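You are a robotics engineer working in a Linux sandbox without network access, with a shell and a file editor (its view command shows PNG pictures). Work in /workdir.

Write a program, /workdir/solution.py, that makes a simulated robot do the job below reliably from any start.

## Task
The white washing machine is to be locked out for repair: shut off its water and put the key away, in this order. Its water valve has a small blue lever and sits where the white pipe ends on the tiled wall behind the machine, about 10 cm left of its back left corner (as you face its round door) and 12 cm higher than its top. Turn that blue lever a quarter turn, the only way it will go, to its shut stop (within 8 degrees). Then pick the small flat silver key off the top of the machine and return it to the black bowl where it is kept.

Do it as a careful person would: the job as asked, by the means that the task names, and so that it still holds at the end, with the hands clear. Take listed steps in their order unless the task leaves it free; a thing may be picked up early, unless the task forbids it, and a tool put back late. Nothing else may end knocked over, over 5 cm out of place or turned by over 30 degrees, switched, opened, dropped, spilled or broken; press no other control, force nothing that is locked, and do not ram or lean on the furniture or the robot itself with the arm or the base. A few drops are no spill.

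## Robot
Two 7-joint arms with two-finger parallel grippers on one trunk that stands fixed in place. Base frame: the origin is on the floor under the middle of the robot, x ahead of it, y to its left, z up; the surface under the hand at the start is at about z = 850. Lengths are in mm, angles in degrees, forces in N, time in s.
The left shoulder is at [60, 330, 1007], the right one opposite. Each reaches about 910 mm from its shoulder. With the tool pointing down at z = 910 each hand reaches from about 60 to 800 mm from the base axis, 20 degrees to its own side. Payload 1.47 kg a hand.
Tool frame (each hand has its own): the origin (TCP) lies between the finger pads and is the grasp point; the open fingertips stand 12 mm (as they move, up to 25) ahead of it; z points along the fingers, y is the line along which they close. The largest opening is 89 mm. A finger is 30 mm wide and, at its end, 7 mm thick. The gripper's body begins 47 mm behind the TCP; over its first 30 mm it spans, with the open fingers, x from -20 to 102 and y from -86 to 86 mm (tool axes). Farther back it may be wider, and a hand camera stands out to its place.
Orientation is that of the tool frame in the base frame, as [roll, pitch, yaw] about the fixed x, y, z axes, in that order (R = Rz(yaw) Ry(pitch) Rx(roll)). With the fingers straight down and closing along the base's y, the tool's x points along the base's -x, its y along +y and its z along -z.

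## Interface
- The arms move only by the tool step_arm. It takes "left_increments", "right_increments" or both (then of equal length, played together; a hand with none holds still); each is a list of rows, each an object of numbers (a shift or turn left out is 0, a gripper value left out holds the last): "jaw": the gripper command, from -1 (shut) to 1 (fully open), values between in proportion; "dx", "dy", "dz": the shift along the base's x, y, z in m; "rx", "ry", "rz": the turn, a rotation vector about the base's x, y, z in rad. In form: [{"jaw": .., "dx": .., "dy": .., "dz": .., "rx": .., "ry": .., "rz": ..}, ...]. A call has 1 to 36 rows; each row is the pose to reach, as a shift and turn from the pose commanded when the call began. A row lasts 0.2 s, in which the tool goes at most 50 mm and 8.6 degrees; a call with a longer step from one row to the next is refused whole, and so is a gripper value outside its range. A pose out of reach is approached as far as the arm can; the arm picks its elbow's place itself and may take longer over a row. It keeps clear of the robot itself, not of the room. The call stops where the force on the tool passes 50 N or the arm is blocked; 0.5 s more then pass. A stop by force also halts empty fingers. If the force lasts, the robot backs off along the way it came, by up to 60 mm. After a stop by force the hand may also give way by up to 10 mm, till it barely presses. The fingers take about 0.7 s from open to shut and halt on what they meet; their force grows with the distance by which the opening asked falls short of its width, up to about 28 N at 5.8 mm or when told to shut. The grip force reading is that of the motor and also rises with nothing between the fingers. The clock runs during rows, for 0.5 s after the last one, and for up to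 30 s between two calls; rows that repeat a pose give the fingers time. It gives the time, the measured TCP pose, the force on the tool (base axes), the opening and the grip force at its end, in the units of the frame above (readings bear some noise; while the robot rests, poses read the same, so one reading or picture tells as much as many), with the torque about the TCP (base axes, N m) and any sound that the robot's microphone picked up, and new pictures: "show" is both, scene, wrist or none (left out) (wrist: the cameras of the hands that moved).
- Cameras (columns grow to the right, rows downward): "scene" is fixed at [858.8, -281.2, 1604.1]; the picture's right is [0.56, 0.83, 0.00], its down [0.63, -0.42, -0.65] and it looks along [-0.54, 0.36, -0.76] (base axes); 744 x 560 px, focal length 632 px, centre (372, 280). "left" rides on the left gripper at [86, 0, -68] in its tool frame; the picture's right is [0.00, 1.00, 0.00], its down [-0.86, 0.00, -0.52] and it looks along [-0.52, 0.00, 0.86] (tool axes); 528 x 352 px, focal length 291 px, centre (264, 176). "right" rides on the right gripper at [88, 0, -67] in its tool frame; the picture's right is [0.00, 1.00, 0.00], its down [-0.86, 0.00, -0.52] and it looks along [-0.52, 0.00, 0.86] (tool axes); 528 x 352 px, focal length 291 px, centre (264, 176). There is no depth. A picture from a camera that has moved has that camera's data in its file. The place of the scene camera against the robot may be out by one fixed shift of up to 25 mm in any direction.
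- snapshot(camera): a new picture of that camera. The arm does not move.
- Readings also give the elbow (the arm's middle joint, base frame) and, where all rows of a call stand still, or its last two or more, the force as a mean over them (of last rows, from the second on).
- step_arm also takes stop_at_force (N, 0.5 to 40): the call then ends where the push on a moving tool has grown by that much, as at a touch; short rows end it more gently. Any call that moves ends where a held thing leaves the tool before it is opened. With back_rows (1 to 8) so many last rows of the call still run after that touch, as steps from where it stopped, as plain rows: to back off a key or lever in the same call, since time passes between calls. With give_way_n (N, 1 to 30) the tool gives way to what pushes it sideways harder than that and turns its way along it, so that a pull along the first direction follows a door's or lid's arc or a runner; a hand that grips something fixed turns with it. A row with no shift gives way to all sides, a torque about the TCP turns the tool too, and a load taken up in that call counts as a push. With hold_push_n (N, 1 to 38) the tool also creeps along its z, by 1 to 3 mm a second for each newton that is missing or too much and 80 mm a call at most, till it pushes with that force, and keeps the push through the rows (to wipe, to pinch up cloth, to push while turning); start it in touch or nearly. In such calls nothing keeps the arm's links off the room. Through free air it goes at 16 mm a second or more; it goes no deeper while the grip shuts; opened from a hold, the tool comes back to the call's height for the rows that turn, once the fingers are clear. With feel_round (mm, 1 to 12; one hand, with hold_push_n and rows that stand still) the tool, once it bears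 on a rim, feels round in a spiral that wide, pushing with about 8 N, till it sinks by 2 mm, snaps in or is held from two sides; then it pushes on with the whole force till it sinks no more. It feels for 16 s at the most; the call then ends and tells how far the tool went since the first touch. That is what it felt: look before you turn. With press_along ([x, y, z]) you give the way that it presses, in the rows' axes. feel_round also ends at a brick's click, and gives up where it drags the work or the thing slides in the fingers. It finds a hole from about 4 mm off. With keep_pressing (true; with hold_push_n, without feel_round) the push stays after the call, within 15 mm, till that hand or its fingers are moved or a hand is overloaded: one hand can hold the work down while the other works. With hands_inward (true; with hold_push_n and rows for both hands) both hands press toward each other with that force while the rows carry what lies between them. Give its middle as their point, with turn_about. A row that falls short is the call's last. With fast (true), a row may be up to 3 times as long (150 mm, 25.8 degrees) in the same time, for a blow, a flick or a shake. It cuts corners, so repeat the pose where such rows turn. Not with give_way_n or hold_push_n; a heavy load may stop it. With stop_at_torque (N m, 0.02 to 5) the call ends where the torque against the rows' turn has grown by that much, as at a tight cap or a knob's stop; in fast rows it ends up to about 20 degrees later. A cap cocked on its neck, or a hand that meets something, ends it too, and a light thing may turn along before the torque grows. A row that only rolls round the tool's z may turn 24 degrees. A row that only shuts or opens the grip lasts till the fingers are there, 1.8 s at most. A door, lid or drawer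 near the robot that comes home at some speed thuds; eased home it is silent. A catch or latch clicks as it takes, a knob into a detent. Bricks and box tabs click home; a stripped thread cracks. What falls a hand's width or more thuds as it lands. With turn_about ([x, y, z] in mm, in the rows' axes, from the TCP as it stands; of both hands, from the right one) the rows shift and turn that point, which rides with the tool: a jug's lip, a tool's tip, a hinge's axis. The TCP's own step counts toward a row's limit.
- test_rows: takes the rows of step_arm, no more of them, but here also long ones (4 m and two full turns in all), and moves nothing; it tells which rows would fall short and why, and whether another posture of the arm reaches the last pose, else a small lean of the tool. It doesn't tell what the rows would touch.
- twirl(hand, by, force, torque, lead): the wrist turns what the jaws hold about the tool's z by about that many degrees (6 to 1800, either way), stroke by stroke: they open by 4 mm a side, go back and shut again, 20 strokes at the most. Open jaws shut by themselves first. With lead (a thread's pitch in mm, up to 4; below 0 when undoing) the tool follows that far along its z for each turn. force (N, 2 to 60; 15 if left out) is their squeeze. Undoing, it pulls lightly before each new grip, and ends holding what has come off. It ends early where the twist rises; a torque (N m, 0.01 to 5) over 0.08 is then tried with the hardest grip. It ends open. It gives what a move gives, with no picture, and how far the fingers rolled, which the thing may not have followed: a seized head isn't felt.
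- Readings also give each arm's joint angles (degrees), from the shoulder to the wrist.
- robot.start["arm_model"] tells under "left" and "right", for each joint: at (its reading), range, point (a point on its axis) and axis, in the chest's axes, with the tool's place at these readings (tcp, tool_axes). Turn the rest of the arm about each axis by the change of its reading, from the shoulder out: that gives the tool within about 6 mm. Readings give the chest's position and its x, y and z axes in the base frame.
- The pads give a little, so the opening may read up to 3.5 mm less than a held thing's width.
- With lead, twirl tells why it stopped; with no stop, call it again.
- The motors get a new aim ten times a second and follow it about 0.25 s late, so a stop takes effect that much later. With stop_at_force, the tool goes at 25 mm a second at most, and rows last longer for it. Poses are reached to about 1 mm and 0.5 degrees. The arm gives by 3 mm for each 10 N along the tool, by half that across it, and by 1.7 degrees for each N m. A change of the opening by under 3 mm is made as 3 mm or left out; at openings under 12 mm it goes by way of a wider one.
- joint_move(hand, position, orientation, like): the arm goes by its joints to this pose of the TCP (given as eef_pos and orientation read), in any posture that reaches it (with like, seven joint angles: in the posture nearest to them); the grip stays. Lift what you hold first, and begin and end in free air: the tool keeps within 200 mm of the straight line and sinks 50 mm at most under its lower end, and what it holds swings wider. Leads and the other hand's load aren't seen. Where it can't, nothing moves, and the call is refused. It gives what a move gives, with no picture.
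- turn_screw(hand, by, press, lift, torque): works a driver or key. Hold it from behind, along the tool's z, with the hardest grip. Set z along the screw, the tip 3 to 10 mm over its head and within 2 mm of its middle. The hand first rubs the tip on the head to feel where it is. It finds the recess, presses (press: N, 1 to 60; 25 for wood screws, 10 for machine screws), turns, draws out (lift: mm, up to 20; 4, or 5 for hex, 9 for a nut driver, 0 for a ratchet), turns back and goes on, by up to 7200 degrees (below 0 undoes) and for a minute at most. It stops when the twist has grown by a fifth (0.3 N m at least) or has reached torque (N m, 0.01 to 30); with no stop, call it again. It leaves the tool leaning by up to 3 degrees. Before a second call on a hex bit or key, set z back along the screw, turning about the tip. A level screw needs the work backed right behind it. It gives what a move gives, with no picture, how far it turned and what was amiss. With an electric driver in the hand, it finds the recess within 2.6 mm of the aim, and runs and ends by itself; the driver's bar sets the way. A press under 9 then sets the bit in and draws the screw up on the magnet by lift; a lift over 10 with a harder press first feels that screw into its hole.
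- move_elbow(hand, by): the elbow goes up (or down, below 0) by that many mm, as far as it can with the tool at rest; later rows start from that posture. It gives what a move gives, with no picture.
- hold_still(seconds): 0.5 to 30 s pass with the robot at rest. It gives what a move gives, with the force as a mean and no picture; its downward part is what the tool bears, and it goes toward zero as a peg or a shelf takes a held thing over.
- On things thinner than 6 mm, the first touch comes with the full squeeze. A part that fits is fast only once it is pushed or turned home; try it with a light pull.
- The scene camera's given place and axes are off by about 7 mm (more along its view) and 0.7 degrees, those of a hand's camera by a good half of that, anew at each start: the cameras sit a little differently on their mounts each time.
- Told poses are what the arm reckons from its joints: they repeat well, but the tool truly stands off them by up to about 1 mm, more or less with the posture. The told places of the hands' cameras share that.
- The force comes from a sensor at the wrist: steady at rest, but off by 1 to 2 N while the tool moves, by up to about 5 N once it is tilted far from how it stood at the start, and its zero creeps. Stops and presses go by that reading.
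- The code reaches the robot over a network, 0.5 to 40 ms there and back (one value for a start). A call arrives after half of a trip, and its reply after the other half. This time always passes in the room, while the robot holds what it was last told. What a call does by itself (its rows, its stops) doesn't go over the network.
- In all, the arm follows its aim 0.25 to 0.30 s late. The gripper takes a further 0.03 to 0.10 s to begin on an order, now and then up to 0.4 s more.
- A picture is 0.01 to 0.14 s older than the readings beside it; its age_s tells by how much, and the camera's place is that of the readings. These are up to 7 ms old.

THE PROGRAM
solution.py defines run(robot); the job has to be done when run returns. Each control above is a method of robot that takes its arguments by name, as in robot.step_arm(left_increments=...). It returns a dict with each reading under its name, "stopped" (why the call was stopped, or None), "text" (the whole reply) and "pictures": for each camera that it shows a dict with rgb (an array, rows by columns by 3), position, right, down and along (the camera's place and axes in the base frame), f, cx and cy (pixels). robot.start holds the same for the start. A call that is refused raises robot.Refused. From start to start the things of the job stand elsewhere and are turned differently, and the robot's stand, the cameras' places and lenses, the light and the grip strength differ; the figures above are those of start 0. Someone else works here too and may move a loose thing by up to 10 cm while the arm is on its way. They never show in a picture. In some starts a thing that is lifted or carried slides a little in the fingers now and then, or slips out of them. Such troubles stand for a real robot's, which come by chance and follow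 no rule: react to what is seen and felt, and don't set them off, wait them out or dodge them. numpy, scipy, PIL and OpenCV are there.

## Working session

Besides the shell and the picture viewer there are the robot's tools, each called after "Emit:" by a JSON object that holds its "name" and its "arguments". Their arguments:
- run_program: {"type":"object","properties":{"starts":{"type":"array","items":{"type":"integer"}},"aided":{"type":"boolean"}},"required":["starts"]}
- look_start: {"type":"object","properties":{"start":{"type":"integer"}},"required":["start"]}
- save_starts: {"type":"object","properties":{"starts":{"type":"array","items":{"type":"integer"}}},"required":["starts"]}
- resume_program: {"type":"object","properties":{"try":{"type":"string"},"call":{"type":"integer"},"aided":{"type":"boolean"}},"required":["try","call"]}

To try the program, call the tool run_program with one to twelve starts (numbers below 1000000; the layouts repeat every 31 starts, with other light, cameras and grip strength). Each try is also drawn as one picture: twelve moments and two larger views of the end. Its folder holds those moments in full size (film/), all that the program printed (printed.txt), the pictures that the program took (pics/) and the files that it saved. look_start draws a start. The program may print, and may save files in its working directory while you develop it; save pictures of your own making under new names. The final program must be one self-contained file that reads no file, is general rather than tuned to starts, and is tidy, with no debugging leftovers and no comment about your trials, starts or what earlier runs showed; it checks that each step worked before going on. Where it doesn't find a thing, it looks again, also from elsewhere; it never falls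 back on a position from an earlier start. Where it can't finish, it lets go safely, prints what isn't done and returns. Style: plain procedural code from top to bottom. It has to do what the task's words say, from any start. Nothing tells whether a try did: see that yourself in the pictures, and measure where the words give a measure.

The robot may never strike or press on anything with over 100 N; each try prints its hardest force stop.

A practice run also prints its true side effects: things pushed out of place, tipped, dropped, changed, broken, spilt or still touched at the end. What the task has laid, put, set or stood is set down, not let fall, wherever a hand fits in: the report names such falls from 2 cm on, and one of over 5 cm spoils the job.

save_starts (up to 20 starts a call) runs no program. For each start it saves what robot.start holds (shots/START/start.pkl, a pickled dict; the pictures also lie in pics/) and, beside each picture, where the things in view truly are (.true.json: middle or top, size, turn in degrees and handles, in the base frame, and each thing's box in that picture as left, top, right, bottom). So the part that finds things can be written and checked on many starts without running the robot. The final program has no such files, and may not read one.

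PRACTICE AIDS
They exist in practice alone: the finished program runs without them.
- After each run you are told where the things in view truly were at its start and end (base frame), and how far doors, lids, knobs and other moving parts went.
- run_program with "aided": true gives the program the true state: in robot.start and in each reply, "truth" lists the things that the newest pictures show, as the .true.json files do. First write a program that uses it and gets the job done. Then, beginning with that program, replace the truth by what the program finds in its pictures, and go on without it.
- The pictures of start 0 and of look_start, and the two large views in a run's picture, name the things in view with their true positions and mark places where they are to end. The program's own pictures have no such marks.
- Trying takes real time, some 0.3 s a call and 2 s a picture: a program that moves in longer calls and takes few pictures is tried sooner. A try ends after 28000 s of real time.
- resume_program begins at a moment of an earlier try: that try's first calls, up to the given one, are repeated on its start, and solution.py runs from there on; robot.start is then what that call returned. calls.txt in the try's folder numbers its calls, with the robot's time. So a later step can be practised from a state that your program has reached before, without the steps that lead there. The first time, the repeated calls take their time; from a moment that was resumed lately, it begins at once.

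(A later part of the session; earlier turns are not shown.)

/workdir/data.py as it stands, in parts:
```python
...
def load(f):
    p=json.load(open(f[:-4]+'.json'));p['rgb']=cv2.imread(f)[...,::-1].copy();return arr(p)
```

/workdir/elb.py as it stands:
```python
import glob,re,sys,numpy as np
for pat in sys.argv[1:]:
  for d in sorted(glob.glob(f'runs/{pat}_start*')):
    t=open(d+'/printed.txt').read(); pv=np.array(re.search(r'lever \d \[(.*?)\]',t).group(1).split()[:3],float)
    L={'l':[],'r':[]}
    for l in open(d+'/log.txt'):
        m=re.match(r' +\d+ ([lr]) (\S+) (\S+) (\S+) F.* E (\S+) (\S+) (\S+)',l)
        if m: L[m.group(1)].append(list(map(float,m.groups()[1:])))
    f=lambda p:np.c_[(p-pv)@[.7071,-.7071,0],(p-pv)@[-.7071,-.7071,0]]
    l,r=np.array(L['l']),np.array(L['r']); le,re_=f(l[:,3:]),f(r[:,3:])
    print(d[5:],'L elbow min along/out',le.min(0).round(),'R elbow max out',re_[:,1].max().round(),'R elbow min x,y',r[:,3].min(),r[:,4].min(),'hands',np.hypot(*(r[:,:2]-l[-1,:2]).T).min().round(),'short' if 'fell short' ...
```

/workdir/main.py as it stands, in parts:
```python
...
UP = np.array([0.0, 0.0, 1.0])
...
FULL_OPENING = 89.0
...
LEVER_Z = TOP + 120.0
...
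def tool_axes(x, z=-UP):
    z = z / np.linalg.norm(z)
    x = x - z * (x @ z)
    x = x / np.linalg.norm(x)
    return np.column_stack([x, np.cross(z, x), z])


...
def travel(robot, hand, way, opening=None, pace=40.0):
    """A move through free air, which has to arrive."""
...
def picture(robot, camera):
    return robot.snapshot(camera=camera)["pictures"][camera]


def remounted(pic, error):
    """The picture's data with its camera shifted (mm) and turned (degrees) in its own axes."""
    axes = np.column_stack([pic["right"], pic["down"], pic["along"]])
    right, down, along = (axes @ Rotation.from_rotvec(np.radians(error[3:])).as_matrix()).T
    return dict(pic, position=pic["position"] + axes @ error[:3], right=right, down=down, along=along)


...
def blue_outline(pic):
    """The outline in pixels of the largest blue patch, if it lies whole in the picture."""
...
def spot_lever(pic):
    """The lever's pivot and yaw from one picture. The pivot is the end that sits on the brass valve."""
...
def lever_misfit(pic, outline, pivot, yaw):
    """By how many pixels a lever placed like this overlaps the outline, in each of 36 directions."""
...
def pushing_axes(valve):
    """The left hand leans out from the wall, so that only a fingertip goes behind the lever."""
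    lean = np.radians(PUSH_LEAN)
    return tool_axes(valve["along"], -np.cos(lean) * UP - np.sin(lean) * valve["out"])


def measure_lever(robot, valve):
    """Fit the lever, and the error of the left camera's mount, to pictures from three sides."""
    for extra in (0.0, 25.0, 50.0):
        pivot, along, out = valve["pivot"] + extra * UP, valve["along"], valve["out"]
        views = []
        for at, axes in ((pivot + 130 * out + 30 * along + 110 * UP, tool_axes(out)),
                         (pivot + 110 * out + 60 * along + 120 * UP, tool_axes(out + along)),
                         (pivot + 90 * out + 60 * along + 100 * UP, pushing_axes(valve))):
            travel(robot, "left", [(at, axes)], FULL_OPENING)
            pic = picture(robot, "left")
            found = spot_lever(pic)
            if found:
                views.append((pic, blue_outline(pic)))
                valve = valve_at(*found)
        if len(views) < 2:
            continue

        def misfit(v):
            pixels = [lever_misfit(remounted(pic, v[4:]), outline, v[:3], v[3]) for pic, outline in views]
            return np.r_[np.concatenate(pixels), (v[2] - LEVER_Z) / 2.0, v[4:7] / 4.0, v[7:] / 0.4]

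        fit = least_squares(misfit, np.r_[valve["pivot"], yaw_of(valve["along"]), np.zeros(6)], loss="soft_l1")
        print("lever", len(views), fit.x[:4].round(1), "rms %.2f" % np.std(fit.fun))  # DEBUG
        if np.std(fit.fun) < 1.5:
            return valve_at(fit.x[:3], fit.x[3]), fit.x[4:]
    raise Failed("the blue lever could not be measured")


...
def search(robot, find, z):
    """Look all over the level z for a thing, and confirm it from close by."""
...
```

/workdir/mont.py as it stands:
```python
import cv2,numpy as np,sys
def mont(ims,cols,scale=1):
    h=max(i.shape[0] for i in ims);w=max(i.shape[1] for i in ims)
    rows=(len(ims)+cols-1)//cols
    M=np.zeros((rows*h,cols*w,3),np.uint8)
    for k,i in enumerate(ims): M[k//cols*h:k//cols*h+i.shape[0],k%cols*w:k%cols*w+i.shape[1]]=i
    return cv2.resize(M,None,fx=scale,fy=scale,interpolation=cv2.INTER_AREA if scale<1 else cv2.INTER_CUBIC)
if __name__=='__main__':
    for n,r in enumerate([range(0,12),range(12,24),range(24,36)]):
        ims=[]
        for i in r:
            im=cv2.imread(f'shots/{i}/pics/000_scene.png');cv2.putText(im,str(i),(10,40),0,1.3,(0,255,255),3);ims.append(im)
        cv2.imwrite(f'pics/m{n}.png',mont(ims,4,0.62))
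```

Emit:
{"name": "run_program", "arguments": {"starts": [81,99,73,74,75,76,77,78,79,80,82,84]}}

```text
start 81: the program ran to its end; ended at 134 s after 94 calls; force stops 0; side effects: none; picture: runs/030_start81/film.png
truly, at the start (base frame, mm): washer water lever middle [542.0, 229.0, 970.0], turned to 90.0 degrees (shut 0.0, open 90.0); door key middle [535.0, 75.0, 851.0], turned -128.0 degrees; black bowl middle [612.0, -25.0, 878.0], turned -45.0 degrees; washing machine soap drawer middle [363.0, -216.0, 770.0], slid to 0.0 (shut 0.0, open 200.0)
truly, at the end (base frame, mm): washer water lever middle [498.0, 229.0, 970.0], turned to -0.0 degrees (shut 0.0, open 90.0); door key middle [611.0, -23.0, 858.0], turned -126.0 degrees; black bowl middle [612.0, -25.0, 878.0], turned -45.0 degrees; washing machine program dial middle [426.0, -408.0, 776.0], turned to 0.0 degrees (shut 0.0, open 315.0); round wooden board middle [625.0, -350.0, 858.0], turned -15.0 degrees
truly, parts that move: washer water lever turns from 0 (shut) to 90 (open) degrees: 90 at the start, -0 to 90 on the way, -0 at the end; washing machine soap drawer slides from 0 (shut) to 200 (open) mm: 0 at the start, 0 to 0 on the way, 0 at the end; washing machine program dial turns from 0 (shut) to 315 (open) degrees: 0 at the start, 0 to 0 on the way, 0 at the end
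lever 3 [519.  251.5 970.3 -44.6] rms 0.41
The water is shut off: the lever has turned by 91 degrees.
calib [610.  -25.    3.2  -3.7] res 0.9
pinch 7.6 8.0 0.1 4.2 4.5 7.5 8.6 0.3 FAIL
pinch 4.5 2.1 -> 2.1
The key lies in the bowl.

start 99: the program ran to its end; ended at 116 s after 79 calls; force stops 0; side effects: none; picture: runs/030_start99/film.png
truly, at the start (base frame, mm): washer water lever middle [506.0, 194.0, 970.0], turned to 90.0 degrees (shut 0.0, open 90.0); door key middle [346.0, -195.0, 851.0], turned 79.0 degrees; black bowl middle [539.0, 27.0, 878.0], turned -48.0 degrees
truly, at the end (base frame, mm): washer water lever middle [462.0, 194.0, 970.0], turned to 0.0 degrees (shut 0.0, open 90.0); door key middle [540.0, 22.0, 858.0], turned 80.0 degrees; black bowl middle [539.0, 27.0, 878.0], turned -48.0 degrees; round wooden board middle [589.0, -385.0, 858.0], turned -15.0 degrees
truly, parts that move: washer water lever turns from 0 (shut) to 90 (open) degrees: 90 at the start, -0 to 90 on the way, 0 at the end
lever 3 [484.5 215.4 971.3 -45.3] rms 0.47
The water is shut off: the lever has turned by 90 degrees.
calib [539.2  26.3  -5.4   1.5] res 1.6
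pinch 9.7 3.7 -> 4.5 FAIL
pinch 5.3 5.1 0.0 1.9 -> 1.9
The key lies in the bowl.

start 73: the program ran to its end; ended at 124 s after 83 calls; force stops 0; side effects: none; picture: runs/030_start73/film.png
truly, at the start (base frame, mm): washer water lever middle [542.0, 229.0, 970.0], turned to 90.0 degrees (shut 0.0, open 90.0); door key middle [527.0, 78.0, 851.0], turned -6.0 degrees; black bowl middle [612.0, -25.0, 878.0], turned -45.0 degrees; washing machine soap drawer middle [363.0, -216.0, 770.0], slid to 0.0 (shut 0.0, open 200.0)
truly, at the end (base frame, mm): washer water lever middle [498.0, 229.0, 970.0], turned to 0.0 degrees (shut 0.0, open 90.0); door key middle [608.0, -25.0, 858.0], turned -6.0 degrees; black bowl middle [612.0, -25.0, 878.0], turned -45.0 degrees; washing machine soap drawer middle [363.0, -216.0, 770.0], slid to 0.0 (shut 0.0, open 200.0); round wooden board middle [624.0, -350.0, 858.0], turned -15.0 degrees
truly, parts that move: washer water lever turns from 0 (shut) to 90 (open) degrees: 90 at the start, -0 to 90 on the way, 0 at the end; washing machine soap drawer slides from 0 (shut) to 200 (open) mm: 0 at the start, 0 to 0 on the way, 0 at the end; washing machine program dial turns from 0 (shut) to 315 (open) degrees: 0 at the start, 0 to 0 on the way, 0 at the end
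lever 3 [520.8 248.3 974.3 -46.4] rms 0.62
The water is shut off: the lever has turned by 89 degrees.
calib [609.7 -25.9  -2.1  -3.7] res 1.4
pinch 9.3/0.0 8.7/0.1 4.6 6.1 8.7/0.0 10.8/0.0 0.1 7.7 7.7 2.8 -> 2.9
The key lies in the bowl.

start 74: the program ran to its end; ended at 85 s after 55 calls; force stops 0; side effects: none; picture: runs/030_start74/film.png
truly, at the start (base frame, mm): washer water lever middle [542.0, 229.0, 970.0], turned to 90.0 degrees (shut 0.0, open 90.0); door key middle [375.0, -146.0, 851.0], turned -74.0 degrees; black bowl middle [612.0, -25.0, 878.0], turned -45.0 degrees; washing machine soap drawer middle [363.0, -216.0, 770.0], slid to 0.0 (shut 0.0, open 200.0)
truly, at the end (base frame, mm): washer water lever middle [498.0, 229.0, 970.0], turned to 0.0 degrees (shut 0.0, open 90.0); door key middle [609.0, -19.0, 858.0], turned -74.0 degrees; black bowl middle [612.0, -24.0, 878.0], turned -45.0 degrees; washing machine soap drawer middle [363.0, -216.0, 770.0], slid to 0.0 (shut 0.0, open 200.0); washing machine program dial middle [426.0, -408.0, 776.0], turned to 0.0 degrees (shut 0.0, open 315.0); round wooden board middle [625.0, -350.0, 858.0], turned -15.0 degrees
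truly, parts that move: washer water lever turns from 0 (shut) to 90 (open) degrees: 90 at the start, -0 to 90 on the way, 0 at the end; washing machine soap drawer slides from 0 (shut) to 200 (open) mm: 0 at the start, 0 to 0 on the way, 0 at the end; washing machine program dial turns from 0 (shut) to 315 (open) degrees: 0 at the start, 0 to 0 on the way, 0 at the end
lever 3 [519.8 248.4 974.  -45.2] rms 0.47
The water is shut off: the lever has turned by 89 degrees.
calib [609.4 -23.8  -2.8  -2.4] res 1.2
pinch 2.1 -> 1.6
The key lies in the bowl.

start 75: the program ran to its end; ended at 78 s after 56 calls; force stops 0; side effects: none; picture: runs/030_start75/film.png
truly, at the start (base frame, mm): washer water lever middle [542.0, 229.0, 970.0], turned to 90.0 degrees (shut 0.0, open 90.0); door key middle [464.0, -86.0, 851.0], turned 135.0 degrees; black bowl middle [612.0, -25.0, 878.0], turned -45.0 degrees; washing machine soap drawer middle [363.0, -216.0, 770.0], slid to 0.0 (shut 0.0, open 200.0)
truly, at the end (base frame, mm): washer water lever middle [498.0, 229.0, 970.0], turned to 0.0 degrees (shut 0.0, open 90.0); door key middle [615.0, -29.0, 858.0], turned 135.0 degrees; black bowl middle [612.0, -25.0, 878.0], turned -45.0 degrees; washing machine soap drawer middle [363.0, -216.0, 770.0], slid to 0.0 (shut 0.0, open 200.0); round wooden board middle [624.0, -350.0, 858.0], turned -15.0 degrees
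truly, parts that move: washer water lever turns from 0 (shut) to 90 (open) degrees: 90 at the start, -0 to 90 on the way, 0 at the end; washing machine soap drawer slides from 0 (shut) to 200 (open) mm: 0 at the start, 0 to 0 on the way, 0 at the end; washing machine program dial turns from 0 (shut) to 315 (open) degrees: 0 at the start, 0 to 0 on the way, 0 at the end
lever 3 [519.5 249.6 975.8 -46.4] rms 1.45
The water is shut off: the lever has turned by 87 degrees.
calib [612.2 -25.4   2.5   0.6] res 0.6
pinch 8.2/1.3 8.2/3.2 -> 3.4
The key lies in the bowl.

start 76: the program ran to its end; ended at 84 s after 60 calls; force stops 0; side effects: none; picture: runs/030_start76/film.png
truly, at the start (base frame, mm): washer water lever middle [542.0, 229.0, 970.0], turned to 90.0 degrees (shut 0.0, open 90.0); door key middle [413.0, -131.0, 851.0], turned -20.0 degrees; black bowl middle [518.0, 8.0, 878.0], turned 129.0 degrees; washing machine soap drawer middle [363.0, -216.0, 770.0], slid to 0.0 (shut 0.0, open 200.0)
truly, at the end (base frame, mm): washer water lever middle [498.0, 229.0, 970.0], turned to -0.0 degrees (shut 0.0, open 90.0); door key middle [514.0, 8.0, 858.0], turned -19.0 degrees; black bowl middle [518.0, 8.0, 878.0], turned 129.0 degrees; washing machine soap drawer middle [363.0, -216.0, 770.0], slid to 0.0 (shut 0.0, open 200.0); washing machine program dial middle [426.0, -408.0, 776.0], turned to 0.0 degrees (shut 0.0, open 315.0); round wooden board middle [624.0, -350.0, 858.0], turned -15.0 degrees
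truly, parts that move: washer water lever turns from 0 (shut) to 90 (open) degrees: 90 at the start, -0 to 90 on the way, -0 at the end; washing machine soap drawer slides from 0 (shut) to 200 (open) mm: 0 at the start, 0 to 0 on the way, 0 at the end; washing machine program dial turns from 0 (shut) to 315 (open) degrees: 0 at the start, 0 to 0 on the way, 0 at the end
lever 3 [521.1 250.5 971.9 -45.6] rms 0.49
The water is shut off: the lever has turned by 89 degrees.
calib [518.8   6.4  -6.4  -1. ] res 1.8
pinch 7.3 8.1 2.9 -> 3.6
The key lies in the bowl.

start 77: the program ran to its end; ended at 79 s after 55 calls; force stops 0; side effects: none; picture: runs/030_start77/film.png
truly, at the start (base frame, mm): washer water lever middle [542.0, 229.0, 970.0], turned to 90.0 degrees (shut 0.0, open 90.0); door key middle [454.0, -138.0, 851.0], turned 116.0 degrees; black bowl middle [612.0, -25.0, 878.0], turned -45.0 degrees
truly, at the end (base frame, mm): washer water lever middle [498.0, 229.0, 970.0], turned to -0.0 degrees (shut 0.0, open 90.0); door key middle [612.0, -29.0, 858.0], turned 116.0 degrees; black bowl middle [612.0, -25.0, 878.0], turned -45.0 degrees; washing machine soap drawer middle [363.0, -216.0, 770.0], slid to 0.0 (shut 0.0, open 200.0); washing machine program dial middle [426.0, -408.0, 776.0], turned to 0.0 degrees (shut 0.0, open 315.0); round wooden board middle [624.0, -350.0, 858.0], turned -15.0 degrees
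truly, parts that move: washer water lever turns from 0 (shut) to 90 (open) degrees: 90 at the start, -0 to 90 on the way, -0 at the end; washing machine soap drawer slides from 0 (shut) to 200 (open) mm: 0 at the start, 0 to 0 on the way, 0 at the end; washing machine program dial turns from 0 (shut) to 315 (open) degrees: 0 at the start, 0 to 0 on the way, 0 at the end
lever 3 [520.3 250.2 971.6 -45.7] rms 0.40
The water is shut off: the lever has turned by 89 degrees.
calib [610.2 -26.4  -3.9  -0.3] res 0.7
pinch 3.1 -> 2.8
The key lies in the bowl.

start 78: the program ran to its end; ended at 76 s after 54 calls; force stops 0; side effects: none; picture: runs/030_start78/film.png
truly, at the start (base frame, mm): washer water lever middle [506.0, 194.0, 970.0], turned to 90.0 degrees (shut 0.0, open 90.0); door key middle [443.0, -118.0, 851.0], turned -157.0 degrees; black bowl middle [501.0, -12.0, 878.0], turned 44.0 degrees
truly, at the end (base frame, mm): washer water lever middle [462.0, 194.0, 970.0], turned to 0.0 degrees (shut 0.0, open 90.0); door key middle [508.0, -9.0, 858.0], turned -157.0 degrees; black bowl middle [501.0, -12.0, 878.0], turned 44.0 degrees; round wooden board middle [589.0, -385.0, 858.0], turned -15.0 degrees
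truly, parts that move: washer water lever turns from 0 (shut) to 90 (open) degrees: 90 at the start, -0 to 90 on the way, 0 at the end
lever 3 [483.5 215.  971.5 -44.7] rms 0.42
The water is shut off: the lever has turned by 90 degrees.
calib [502.1 -10.7   7.4   0.8] res 1.7
pinch 11.5/0.1 2.8 -> 2.3
The key lies in the bowl.

start 79: the program ran to its end; ended at 112 s after 75 calls; force stops 0; side effects: none; picture: runs/030_start79/film.png
truly, at the start (base frame, mm): washer water lever middle [542.0, 229.0, 970.0], turned to 90.0 degrees (shut 0.0, open 90.0); door key middle [442.0, -70.0, 851.0], turned -86.0 degrees; black bowl middle [612.0, -25.0, 878.0], turned -45.0 degrees; washing machine soap drawer middle [363.0, -216.0, 770.0], slid to 0.0 (shut 0.0, open 200.0)
truly, at the end (base frame, mm): washer water lever middle [498.0, 229.0, 970.0], turned to -0.0 degrees (shut 0.0, open 90.0); door key middle [609.0, -18.0, 858.0], turned -86.0 degrees; black bowl middle [612.0, -24.0, 878.0], turned -45.0 degrees; washing machine soap drawer middle [363.0, -216.0, 770.0], slid to 0.0 (shut 0.0, open 200.0); washing machine program dial middle [426.0, -408.0, 776.0], turned to 0.0 degrees (shut 0.0, open 315.0); round wooden board middle [625.0, -350.0, 858.0], turned -15.0 degrees
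truly, parts that move: washer water lever turns from 0 (shut) to 90 (open) degrees: 90 at the start, -0 to 90 on the way, -0 at the end; washing machine soap drawer slides from 0 (shut) to 200 (open) mm: 0 at the start, 0 to 0 on the way, 0 at the end; washing machine program dial turns from 0 (shut) to 315 (open) degrees: 0 at the start, 0 to 0 on the way, 0 at the end
lever 3 [519.9 249.3 972.4 -45.1] rms 0.42
The water is shut off: the lever has turned by 90 degrees.
calib [610.1 -22.3  -2.3  -2.8] res 0.9
pinch 5.2 10.9/0.1 7.1 8.4 7.6 10.2 4.1 3.6 -> 4.1
The key lies in the bowl.

start 80: the program ran to its end; ended at 86 s after 58 calls; force stops 0; side effects: none; picture: runs/030_start80/film.png
truly, at the start (base frame, mm): washer water lever middle [506.0, 194.0, 970.0], turned to 90.0 degrees (shut 0.0, open 90.0); door key middle [320.0, -285.0, 851.0], turned 67.0 degrees; black bowl middle [449.0, -68.0, 878.0], turned 36.0 degrees
truly, at the end (base frame, mm): washer water lever middle [462.0, 194.0, 970.0], turned to 0.0 degrees (shut 0.0, open 90.0); door key middle [448.0, -73.0, 858.0], turned 68.0 degrees; black bowl middle [449.0, -68.0, 878.0], turned 36.0 degrees; washing machine soap drawer middle [328.0, -251.0, 770.0], slid to 0.0 (shut 0.0, open 200.0); round wooden board middle [589.0, -385.0, 858.0], turned -15.0 degrees
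truly, parts that move: washer water lever turns from 0 (shut) to 90 (open) degrees: 90 at the start, -0 to 90 on the way, 0 at the end; washing machine soap drawer slides from 0 (shut) to 200 (open) mm: 0 at the start, 0 to 0 on the way, 0 at the end; washing machine program dial turns from 0 (shut) to 315 (open) degrees: 0 at the start, 0 to 0 on the way, 0 at the end
lever 3 [483.3 215.1 971.1 -45.2] rms 0.41
The water is shut off: the lever has turned by 90 degrees.
calib [449.3 -70.4  -5.7  -1.6] res 1.4
pinch 16.2 8.4/1.5 3.4 -> 3.2
The key lies in the bowl.

start 82: the program ran to its end; ended at 178 s after 123 calls; force stops 0; side effects: none; picture: runs/030_start82/film.png
truly, at the start (base frame, mm): washer water lever middle [542.0, 229.0, 970.0], turned to 90.0 degrees (shut 0.0, open 90.0); door key middle [330.0, -264.0, 851.0], turned -123.0 degrees; black bowl middle [420.0, -89.0, 878.0], turned 42.0 degrees; washing machine soap drawer middle [363.0, -216.0, 770.0], slid to 0.0 (shut 0.0, open 200.0)
truly, at the end (base frame, mm): washer water lever middle [498.0, 229.0, 970.0], turned to -0.0 degrees (shut 0.0, open 90.0); door key middle [425.0, -85.0, 858.0], turned -123.0 degrees; black bowl middle [420.0, -89.0, 878.0], turned 42.0 degrees; washing machine program dial middle [426.0, -408.0, 776.0], turned to 0.0 degrees (shut 0.0, open 315.0); round wooden board middle [625.0, -350.0, 858.0], turned -15.0 degrees
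truly, parts that move: washer water lever turns from 0 (shut) to 90 (open) degrees: 90 at the start, -0 to 90 on the way, -0 at the end; washing machine soap drawer slides from 0 (shut) to 200 (open) mm: 0 at the start, 0 to 0 on the way, 0 at the end; washing machine program dial turns from 0 (shut) to 315 (open) degrees: 0 at the start, 0 to 0 on the way, 0 at the end
lever 3 [520.7 250.3 971.6 -45.3] rms 0.43
The water is shut off: the lever has turned by 90 degrees.
calib [420.4 -90.3   3.2  -3.5] res 1.2
pinch 13.6 8.5 18.7 8.4/0.4 9.2 7.9 10.2 7.6 7.7 9.4 9.3 8.2 14.9 10.8/0.0 8.1 12.0 6.5 9.6/0.1 8.4/0.0 8.5 FAIL
pinch 2.2 -> 2.9
The key lies in the bowl.

start 84: the program ran to its end; ended at 142 s after 99 calls; force stops 0; side effects: none; picture: runs/030_start84/film.png
truly, at the start (base frame, mm): washer water lever middle [506.0, 194.0, 970.0], turned to 90.0 degrees (shut 0.0, open 90.0); door key middle [287.0, -168.0, 851.0], turned 1.0 degrees; black bowl middle [429.0, -78.0, 878.0], turned 147.0 degrees
truly, at the end (base frame, mm): washer water lever middle [462.0, 194.0, 970.0], turned to -0.0 degrees (shut 0.0, open 90.0); door key middle [423.0, -80.0, 858.0], turned 1.0 degrees; black bowl middle [429.0, -78.0, 878.0], turned 147.0 degrees; round wooden board middle [589.0, -385.0, 858.0], turned -15.0 degrees; washing machine program dial middle [391.0, -443.0, 776.0], turned to 0.0 degrees (shut 0.0, open 315.0)
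truly, parts that move: washer water lever turns from 0 (shut) to 90 (open) degrees: 90 at the start, -0 to 90 on the way, -0 at the end; washing machine program dial turns from 0 (shut) to 315 (open) degrees: 0 at the start, 0 to 0 on the way, 0 at the end
lever 3 [484.4 216.2 970.9 -45. ] rms 0.49
The water is shut off: the lever has turned by 90 degrees.
calib [429.9 -80.2  -6.5  -1.7] res 2.0
pinch 1.6 8.9 10.4/0.1 6.9 8.1 7.3 11.8 5.0 8.3/0.1 8.4 7.0 8.8/0.3 10.1 7.1 8.0 0.5 2.7 -> 1.7
The key lies in the bowl.
```

```bash
cd /workdir; python elb.py 030; cat runs/0[12]*_start*/printed.txt runs/030*/printed.txt | grep -h '^lever' | awk '{print $NF}' | sort -n | tail -8 | tr '\n' ' '; python - <<'E'
import glob,cv2,numpy as np,data,main as M
from mont import mont
ims=[]
for f in sorted(glob.glob('runs/030_start75/pics/*left.png'))[1:5]:
    p=data.load(f); o=M.blue_outline(p); im=cv2.resize(p['rgb'][...,::-1],None,fx=4,fy=4,interpolation=cv2.INTER_CUBIC)
    for q in o[::3]: im[int(q[1]*4),int(q[0]*4)]=(0,255,255)
    c=(o.mean(0)*4).astype(int); x0=max(c[0]-330,0);y0=max(c[1]-250,0); ims.append(im[y0:y0+500,x0:x0+660])
cv2.imwrite('pics/t.png',mont(ims,2))
E
head -14 runs/030_start75/log.txt | cut -c1-90
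```

```text
030_start73 L elbow min along/out [-505.  144.] R elbow max out 858.0 R elbow min x,y -38.0 -441.0 hands 242.0 
030_start74 L elbow min along/out [-509.  238.] R elbow max out 856.0 R elbow min x,y -31.0 -481.0 hands 343.0 
030_start75 L elbow min along/out [-513.  211.] R elbow max out 856.0 R elbow min x,y -29.0 -428.0 hands 318.0 
030_start76 L elbow min along/out [-508.  247.] R elbow max out 860.0 R elbow min x,y -36.0 -442.0 hands 251.0 
030_start77 L elbow min along/out [-511.  235.] R elbow max out 852.0 R elbow min x,y -34.0 -415.0 hands 354.0 
030_start78 L elbow min along/out [-508.  130.] R elbow max out 807.0 R elbow min x,y -32.0 -430.0 hands 279.0 
030_start79 L elbow min along/out [-509.  178.] R elbow max out 859.0 R elbow min x,y -33.0 -439.0 hands 311.0 
030_start80 L elbow min along/out [-513.  181.] R elbow max out 876.0 R elbow min x,y -95.0 -517.0 hands 269.0 
030_start81 L elbow min along/out [-510.  177.] R elbow max out 859.0 R elbow min x,y -36.0 -451.0 hands 245.0 
030_start82 L elbow min along/out [-512.  199.] R elbow max out 926.0 R elbow min x,y -90.0 -505.0 hands 310.0 
030_start84 L elbow min along/out [-513.  191.] R elbow max out 819.0 R elbow min x,y -57.0 -422.0 hands 284.0 
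030_start99 L elbow min along/out [-512.  148.] R elbow max out 807.0 R elbow min x,y -39.0 -515.0 hands 281.0 
0.55 0.55 0.58 0.59 0.62 0.71 1.45 2.000e-01   2 r 339.9 -230.3 1157.2 F 0.0 -0.1 0.5 w 88.7 0.1 y150 J 46 -34 -17 114 -9 98 -119 E -13
  3 l 426.1 126.1 1079.6 F 0.0 0.1 0.3 w 88.7 0.0 y-135 J 52 -12 -20 111 -4 81 -102 E 65 3
  5 l 461.0 118.1 1090.7 F 0.6 -0.4 0.1 w 88.7 0.1 y-90 J 47 -5 -18 102 -2 83 -61 E 88 324
  7 l 475.4 134.0 1069.6 F 0.4 0.3 -0.3 w 88.7 0.1 y-45 J 45 -9 -6 114 -29 74 2 E 69 329 1
  8 l 534.0 165.2 1001.6 F -0.1 0.2 -0.5 w 88.7 0.0 y-46 J 40 -1 -11 117 -31 59 -2 E 101 3
  11 l 550.5 180.8 956.5 F 0.1 0.1 -0.6 w 88.7 0.0 y-46 J 38 3 -12 120 -32 52 -2 E 119 298
  17 l 474.0 161.3 959.1 F 16.2 -7.2 -0.9 w 88.7 0.4 y-48 J 41 -9 -8 132 -34 54 5 E 69 332
  23 l 463.6 167.2 959.3 F 0.3 -0.3 -0.2 w 88.7 0.1 y-50 J 45 -12 -12 135 -36 54 5 E 61 34
  25 l 474.5 156.6 959.4 F 0.2 -0.1 -0.5 w 88.7 0.1 y-49 J 45 -9 -11 132 -35 54 5 E 72 333
  26 l 450.1 134.5 1022.0 F 0.1 -0.2 -0.6 w 88.7 0.0 y-46 J 47 -12 -7 124 -31 68 6 E 58 34
turn? [  -0.9   -1.2 -133.8] rms 0.45
  30 l 320.9 212.3 1155.2 F -0.1 0.1 -0.3 w 88.7 0.1 y-136 J 61 -38 -21 116 -13 100 -95 E 
bowl? 0.93 [590.  -34.4  73.5]
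  32 r 591.0 -34.4 1006.4 F -0.6 0.0 0.5 w 21.8 0.1 y150 J 43 28 -19 74 9 80 -126 E 206 -2
```

View /workdir/pics/t.png

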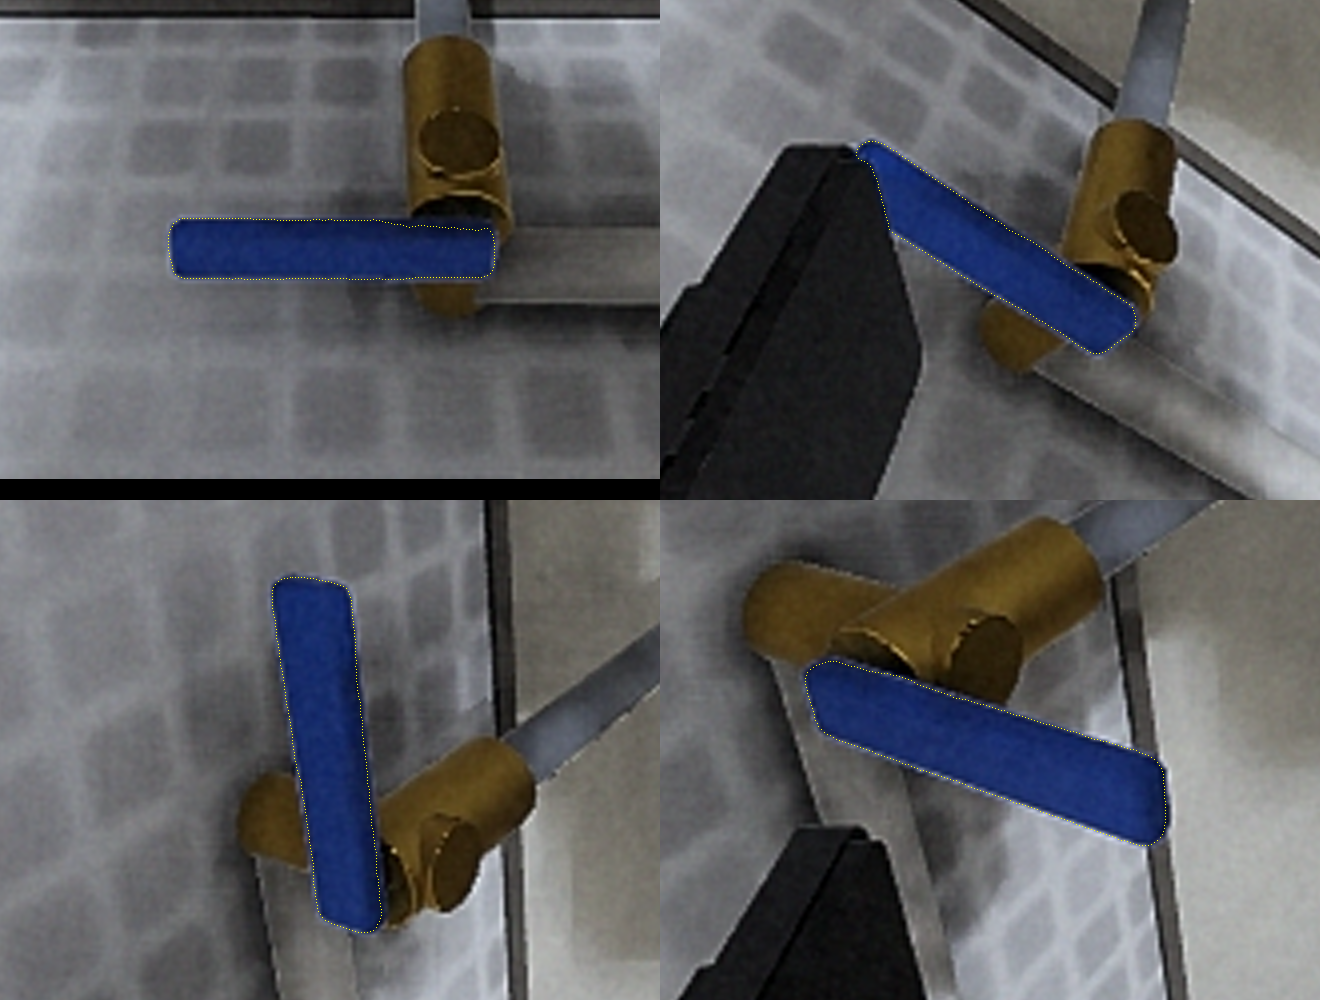

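```bash
cd /workdir; cat > lf.py <<'E'
import glob,re,numpy as np,data,main as M
from scipy.optimize import least_squares
from multiprocessing import Pool
PV=np.array([[520,251,970],[484.3,215.7,970],[520,321.7,970.]])
def one(d):
    views=[]
    for f in sorted(glob.glob(d+'/pics/*left.png'))[1:4]:
        p=data.load(f); fo=M.spot_lever(p)
        if fo: views.append((p,M.blue_outline(p))); v0=fo
    r=[]
    for sg,loss in ((2,'soft_l1'),(0.3,'soft_l1'),(0.1,'soft_l1'),(0.05,'soft_l1')):
        def mis(v): return np.r_[np.concatenate([M.lever_misfit(M.remounted(p,v[4:]),o,v[:3],v[3]) for p,o in views]),(v[2]-970)/sg,v[4:7]/4,v[7:]/.4]
        fit=least_squares(mis,np.r_[v0[0],v0[1],np.zeros(6)],loss=loss)
        t=PV[np.linalg.norm(PV-fit.x[:3],axis=1).argmin()]; e=fit.x[:3]-t
        r.append([e@[.7071,-.7071,0],e@[-.7071,-.7071,0],e[2],fit.x[3]+45,np.std(fit.fun)])
    return r
D=sorted(glob.glob('runs/02[5-9]_start*')+glob.glob('runs/030_start*')+glob.glob('runs/01[6-9]_start*'))
D=[d for d in D if len(glob.glob(d+'/pics/*left.png'))>=5]
R=np.array(Pool(4).map(one,D)); np.set_printoptions(suppress=True,precision=2); print(len(R))
for k in range(R.shape[1]): print('mean',R[:,k].mean(0),'sd',R[:,k].std(0),'max',np.abs(R[:,k]).max(0),'rms top',np.sort(R[:,k,4])[-5:])
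E
OMP_NUM_THREADS=1 python lf.py; for d in runs/02[5-9]_start* runs/030_start*; do echo -n "${d#runs/} z=$(grep -o '^lever.*' $d/printed.txt | awk '{print $5}') "; grep ' l ' $d/log.txt | sed -n 6,7p | awk '{printf "%.0f%s ", sqrt($7*$7+$8*$8), ($0 ~ /stopped/ ? "S":"")}'; echo; done | sort -t= -k2 | column -c 200
```

```text
77
mean [ 0.12  0.35  1.09 -0.33  0.45] sd [0.91 0.8  1.56 0.47 0.13] max [2.53 1.94 5.82 2.03 1.45] rms top [0.55 0.55 0.58 0.62 1.45]
mean [-0.1   0.17  0.08 -0.33  0.47] sd [0.89 0.75 0.12 0.47 0.15] max [2.77 2.   0.64 2.11 1.6 ] rms top [0.58 0.59 0.63 0.7  1.6 ]
mean [-0.12  0.16  0.01 -0.34  0.47] sd [0.89 0.75 0.01 0.48 0.15] max [2.82 2.01 0.03 2.12 1.61] rms top [0.58 0.6  0.64 0.7  1.61]
mean [-0.12  0.16  0.   -0.34  0.47] sd [0.89 0.75 0.   0.48 0.15] max [2.82 2.01 0.01 2.12 1.62] rms top [0.58 0.6  0.64 0.7  1.62]bash: column: command not found
```

```bash
cd /workdir; cat > lp.py <<'E'
import glob,re,sys,numpy as np
R=[]
for pat in sys.argv[1:]:
  for d in sorted(glob.glob(f'runs/{pat}_start*')):
    t=open(d+'/printed.txt').read(); pv=np.array(re.search(r'lever \d \[(.*?)\]',t).group(1).split()[:3],float)
    L=[l for l in open(d+'/log.txt') if ' l ' in l]
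    F=[np.hypot(*map(float,l.split()[6:8])) for l in L]
    R.append((pv[2],d[5:],'%.0f/%.0f%s'%(F[5],F[6],'S' if 'stopped' in L[6] else ''),len(L)))
print(*['%.1f %s %s n%d'%r for r in sorted(R)],sep=' | ')
E
python lp.py '02[5-9]' 030
```

```text
967.7 026_start68 21/4S n10 | 968.0 025_start49 24/5S n10 | 968.1 026_start66 14/0S n10 | 968.9 029_start43 13/2S n13 | 969.0 027_start1 27/4S n10 | 969.0 028_start14 14/1S n10 | 969.1 025_start43 13/2S n10 | 969.4 025_start52 21/4S n10 | 969.4 026_start64 27/3S n10 | 969.5 027_start21 27/4S n10 | 969.5 029_start10 27/3S n13 | 969.6 027_start6 32/5S n10 | 969.7 025_start42 19/3S n10 | 969.8 025_start59 12/1S n10 | 969.8 028_start1 26/4S n10 | 969.8 029_start66 14/3S n13 | 969.9 026_start65 19/3S n10 | 970.0 025_start40 29/37 n10 | 970.0 027_start3 18/2S n10 | 970.1 028_start3 18/3S n10 | 970.1 029_start6 32/5S n13 | 970.2 026_start36 15/1S n10 | 970.2 027_start10 27/3S n10 | 970.3 025_start47 30/5S n10 | 970.3 030_start81 18/1S n10 | 970.4 025_start32 25/3S n10 | 970.4 025_start57 11/4S n10 | 970.5 028_start10 27/4S n10 | 970.7 029_start68 20/3S n13 | 970.8 026_start70 30/36 n10 | 970.8 029_start53 31/4S n13 | 970.9 026_start63 28/4S n10 | 970.9 026_start69 17/4S n10 | 970.9 030_start84 23/3S n10 | 971.0 027_start17 20/4S n10 | 971.1 025_start36 14/3S n10 | 971.1 028_start27 31/34 n10 | 971.1 030_start80 25/5S n10 | 971.2 025_start50 22/4S n10 | 971.2 029_start32 26/2S n13 | 971.3 030_start99 15/2S n10 | 971.5 030_start78 14/2S n10 | 971.6 030_start77 11/3S n10 | 971.6 030_start82 29/34 n10 | 971.8 026_start32 25/4S n10 | 971.8 026_start67 12/2S n10 | 971.8 027_start14 14/0S n10 | 971.9 030_start76 10/1S n10 | 972.4 028_start6 31/35 n10 | 972.4 030_start79 21/2S n10 | 972.5 027_start27 31/5S n10 | 972.7 025_start53 30/37 n10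 | 973.2 026_start72 29/38 n10 | 973.5 026_start71 18/4S n10 | 973.7 028_start29 14/4S n10 | 973.7 029_start67 12/1S n13 | 974.0 030_start74 16/4S n10 | 974.3 030_start73 14/4S n10 | 975.4 028_start19 14/1S n10 | 975.8 030_start75 18/0S n10
```

```bash
cd /workdir
python - <<'E'
import re
s=open('main.py').read()
a=s.index('        pivot, along, out = valve["pivot"] + extra * UP'); b=s.index('            pic = picture(robot, "left")\n            found = spot_lever(pic)')
s=s[:a]+'''        views = []
        for side, offset in enumerate(((30.0, 130.0, 110.0), (60.0, 110.0, 120.0), (60.0, 90.0, 100.0))):
            along, out = valve["along"], valve["out"]
            at = valve["pivot"] + np.column_stack([along, out, UP]) @ offset + extra * UP
            axes = (tool_axes(out), tool_axes(out + along), pushing_axes(valve))[side]
            travel(robot, "left", [(at, axes)], FULL_OPENING)
'''+s[b:]
s=s.replace("(v[2] - LEVER_Z) / 2.0","(v[2] - LEVER_Z) / 0.3").replace("if np.std(fit.fun) < 1.5:","if np.std(fit.fun) < 1.2:")
open('main.py','w').write(s)
E
sed -n '/^def measure_lever/,/^def lever_turn/p' main.py; cp main.py solution.py
```

```text
def measure_lever(robot, valve):
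    """Fit the lever, and the error of the left camera's mount, to pictures from three sides."""
    for extra in (0.0, 25.0, 50.0):
        views = []
        for side, offset in enumerate(((30.0, 130.0, 110.0), (60.0, 110.0, 120.0), (60.0, 90.0, 100.0))):
            along, out = valve["along"], valve["out"]
            at = valve["pivot"] + np.column_stack([along, out, UP]) @ offset + extra * UP
            axes = (tool_axes(out), tool_axes(out + along), pushing_axes(valve))[side]
            travel(robot, "left", [(at, axes)], FULL_OPENING)
            pic = picture(robot, "left")
            found = spot_lever(pic)
            if found:
                views.append((pic, blue_outline(pic)))
                valve = valve_at(*found)
        if len(views) < 2:
            continue

        def misfit(v):
            pixels = [lever_misfit(remounted(pic, v[4:]), outline, v[:3], v[3]) for pic, outline in views]
            return np.r_[np.concatenate(pixels), (v[2] - LEVER_Z) / 0.3, v[4:7] / 4.0, v[7:] / 0.4]

        fit = least_squares(misfit, np.r_[valve["pivot"], yaw_of(valve["along"]), np.zeros(6)], loss="soft_l1")
        print("lever", len(views), fit.x[:4].round(1), "rms %.2f" % np.std(fit.fun))  # DEBUG
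        if np.std(fit.fun) < 1.2:
            return valve_at(fit.x[:3], fit.x[3]), fit.x[4:]
    raise Failed("the blue lever could not be measured")


def lever_turn(robot, valve, camera_error):
```

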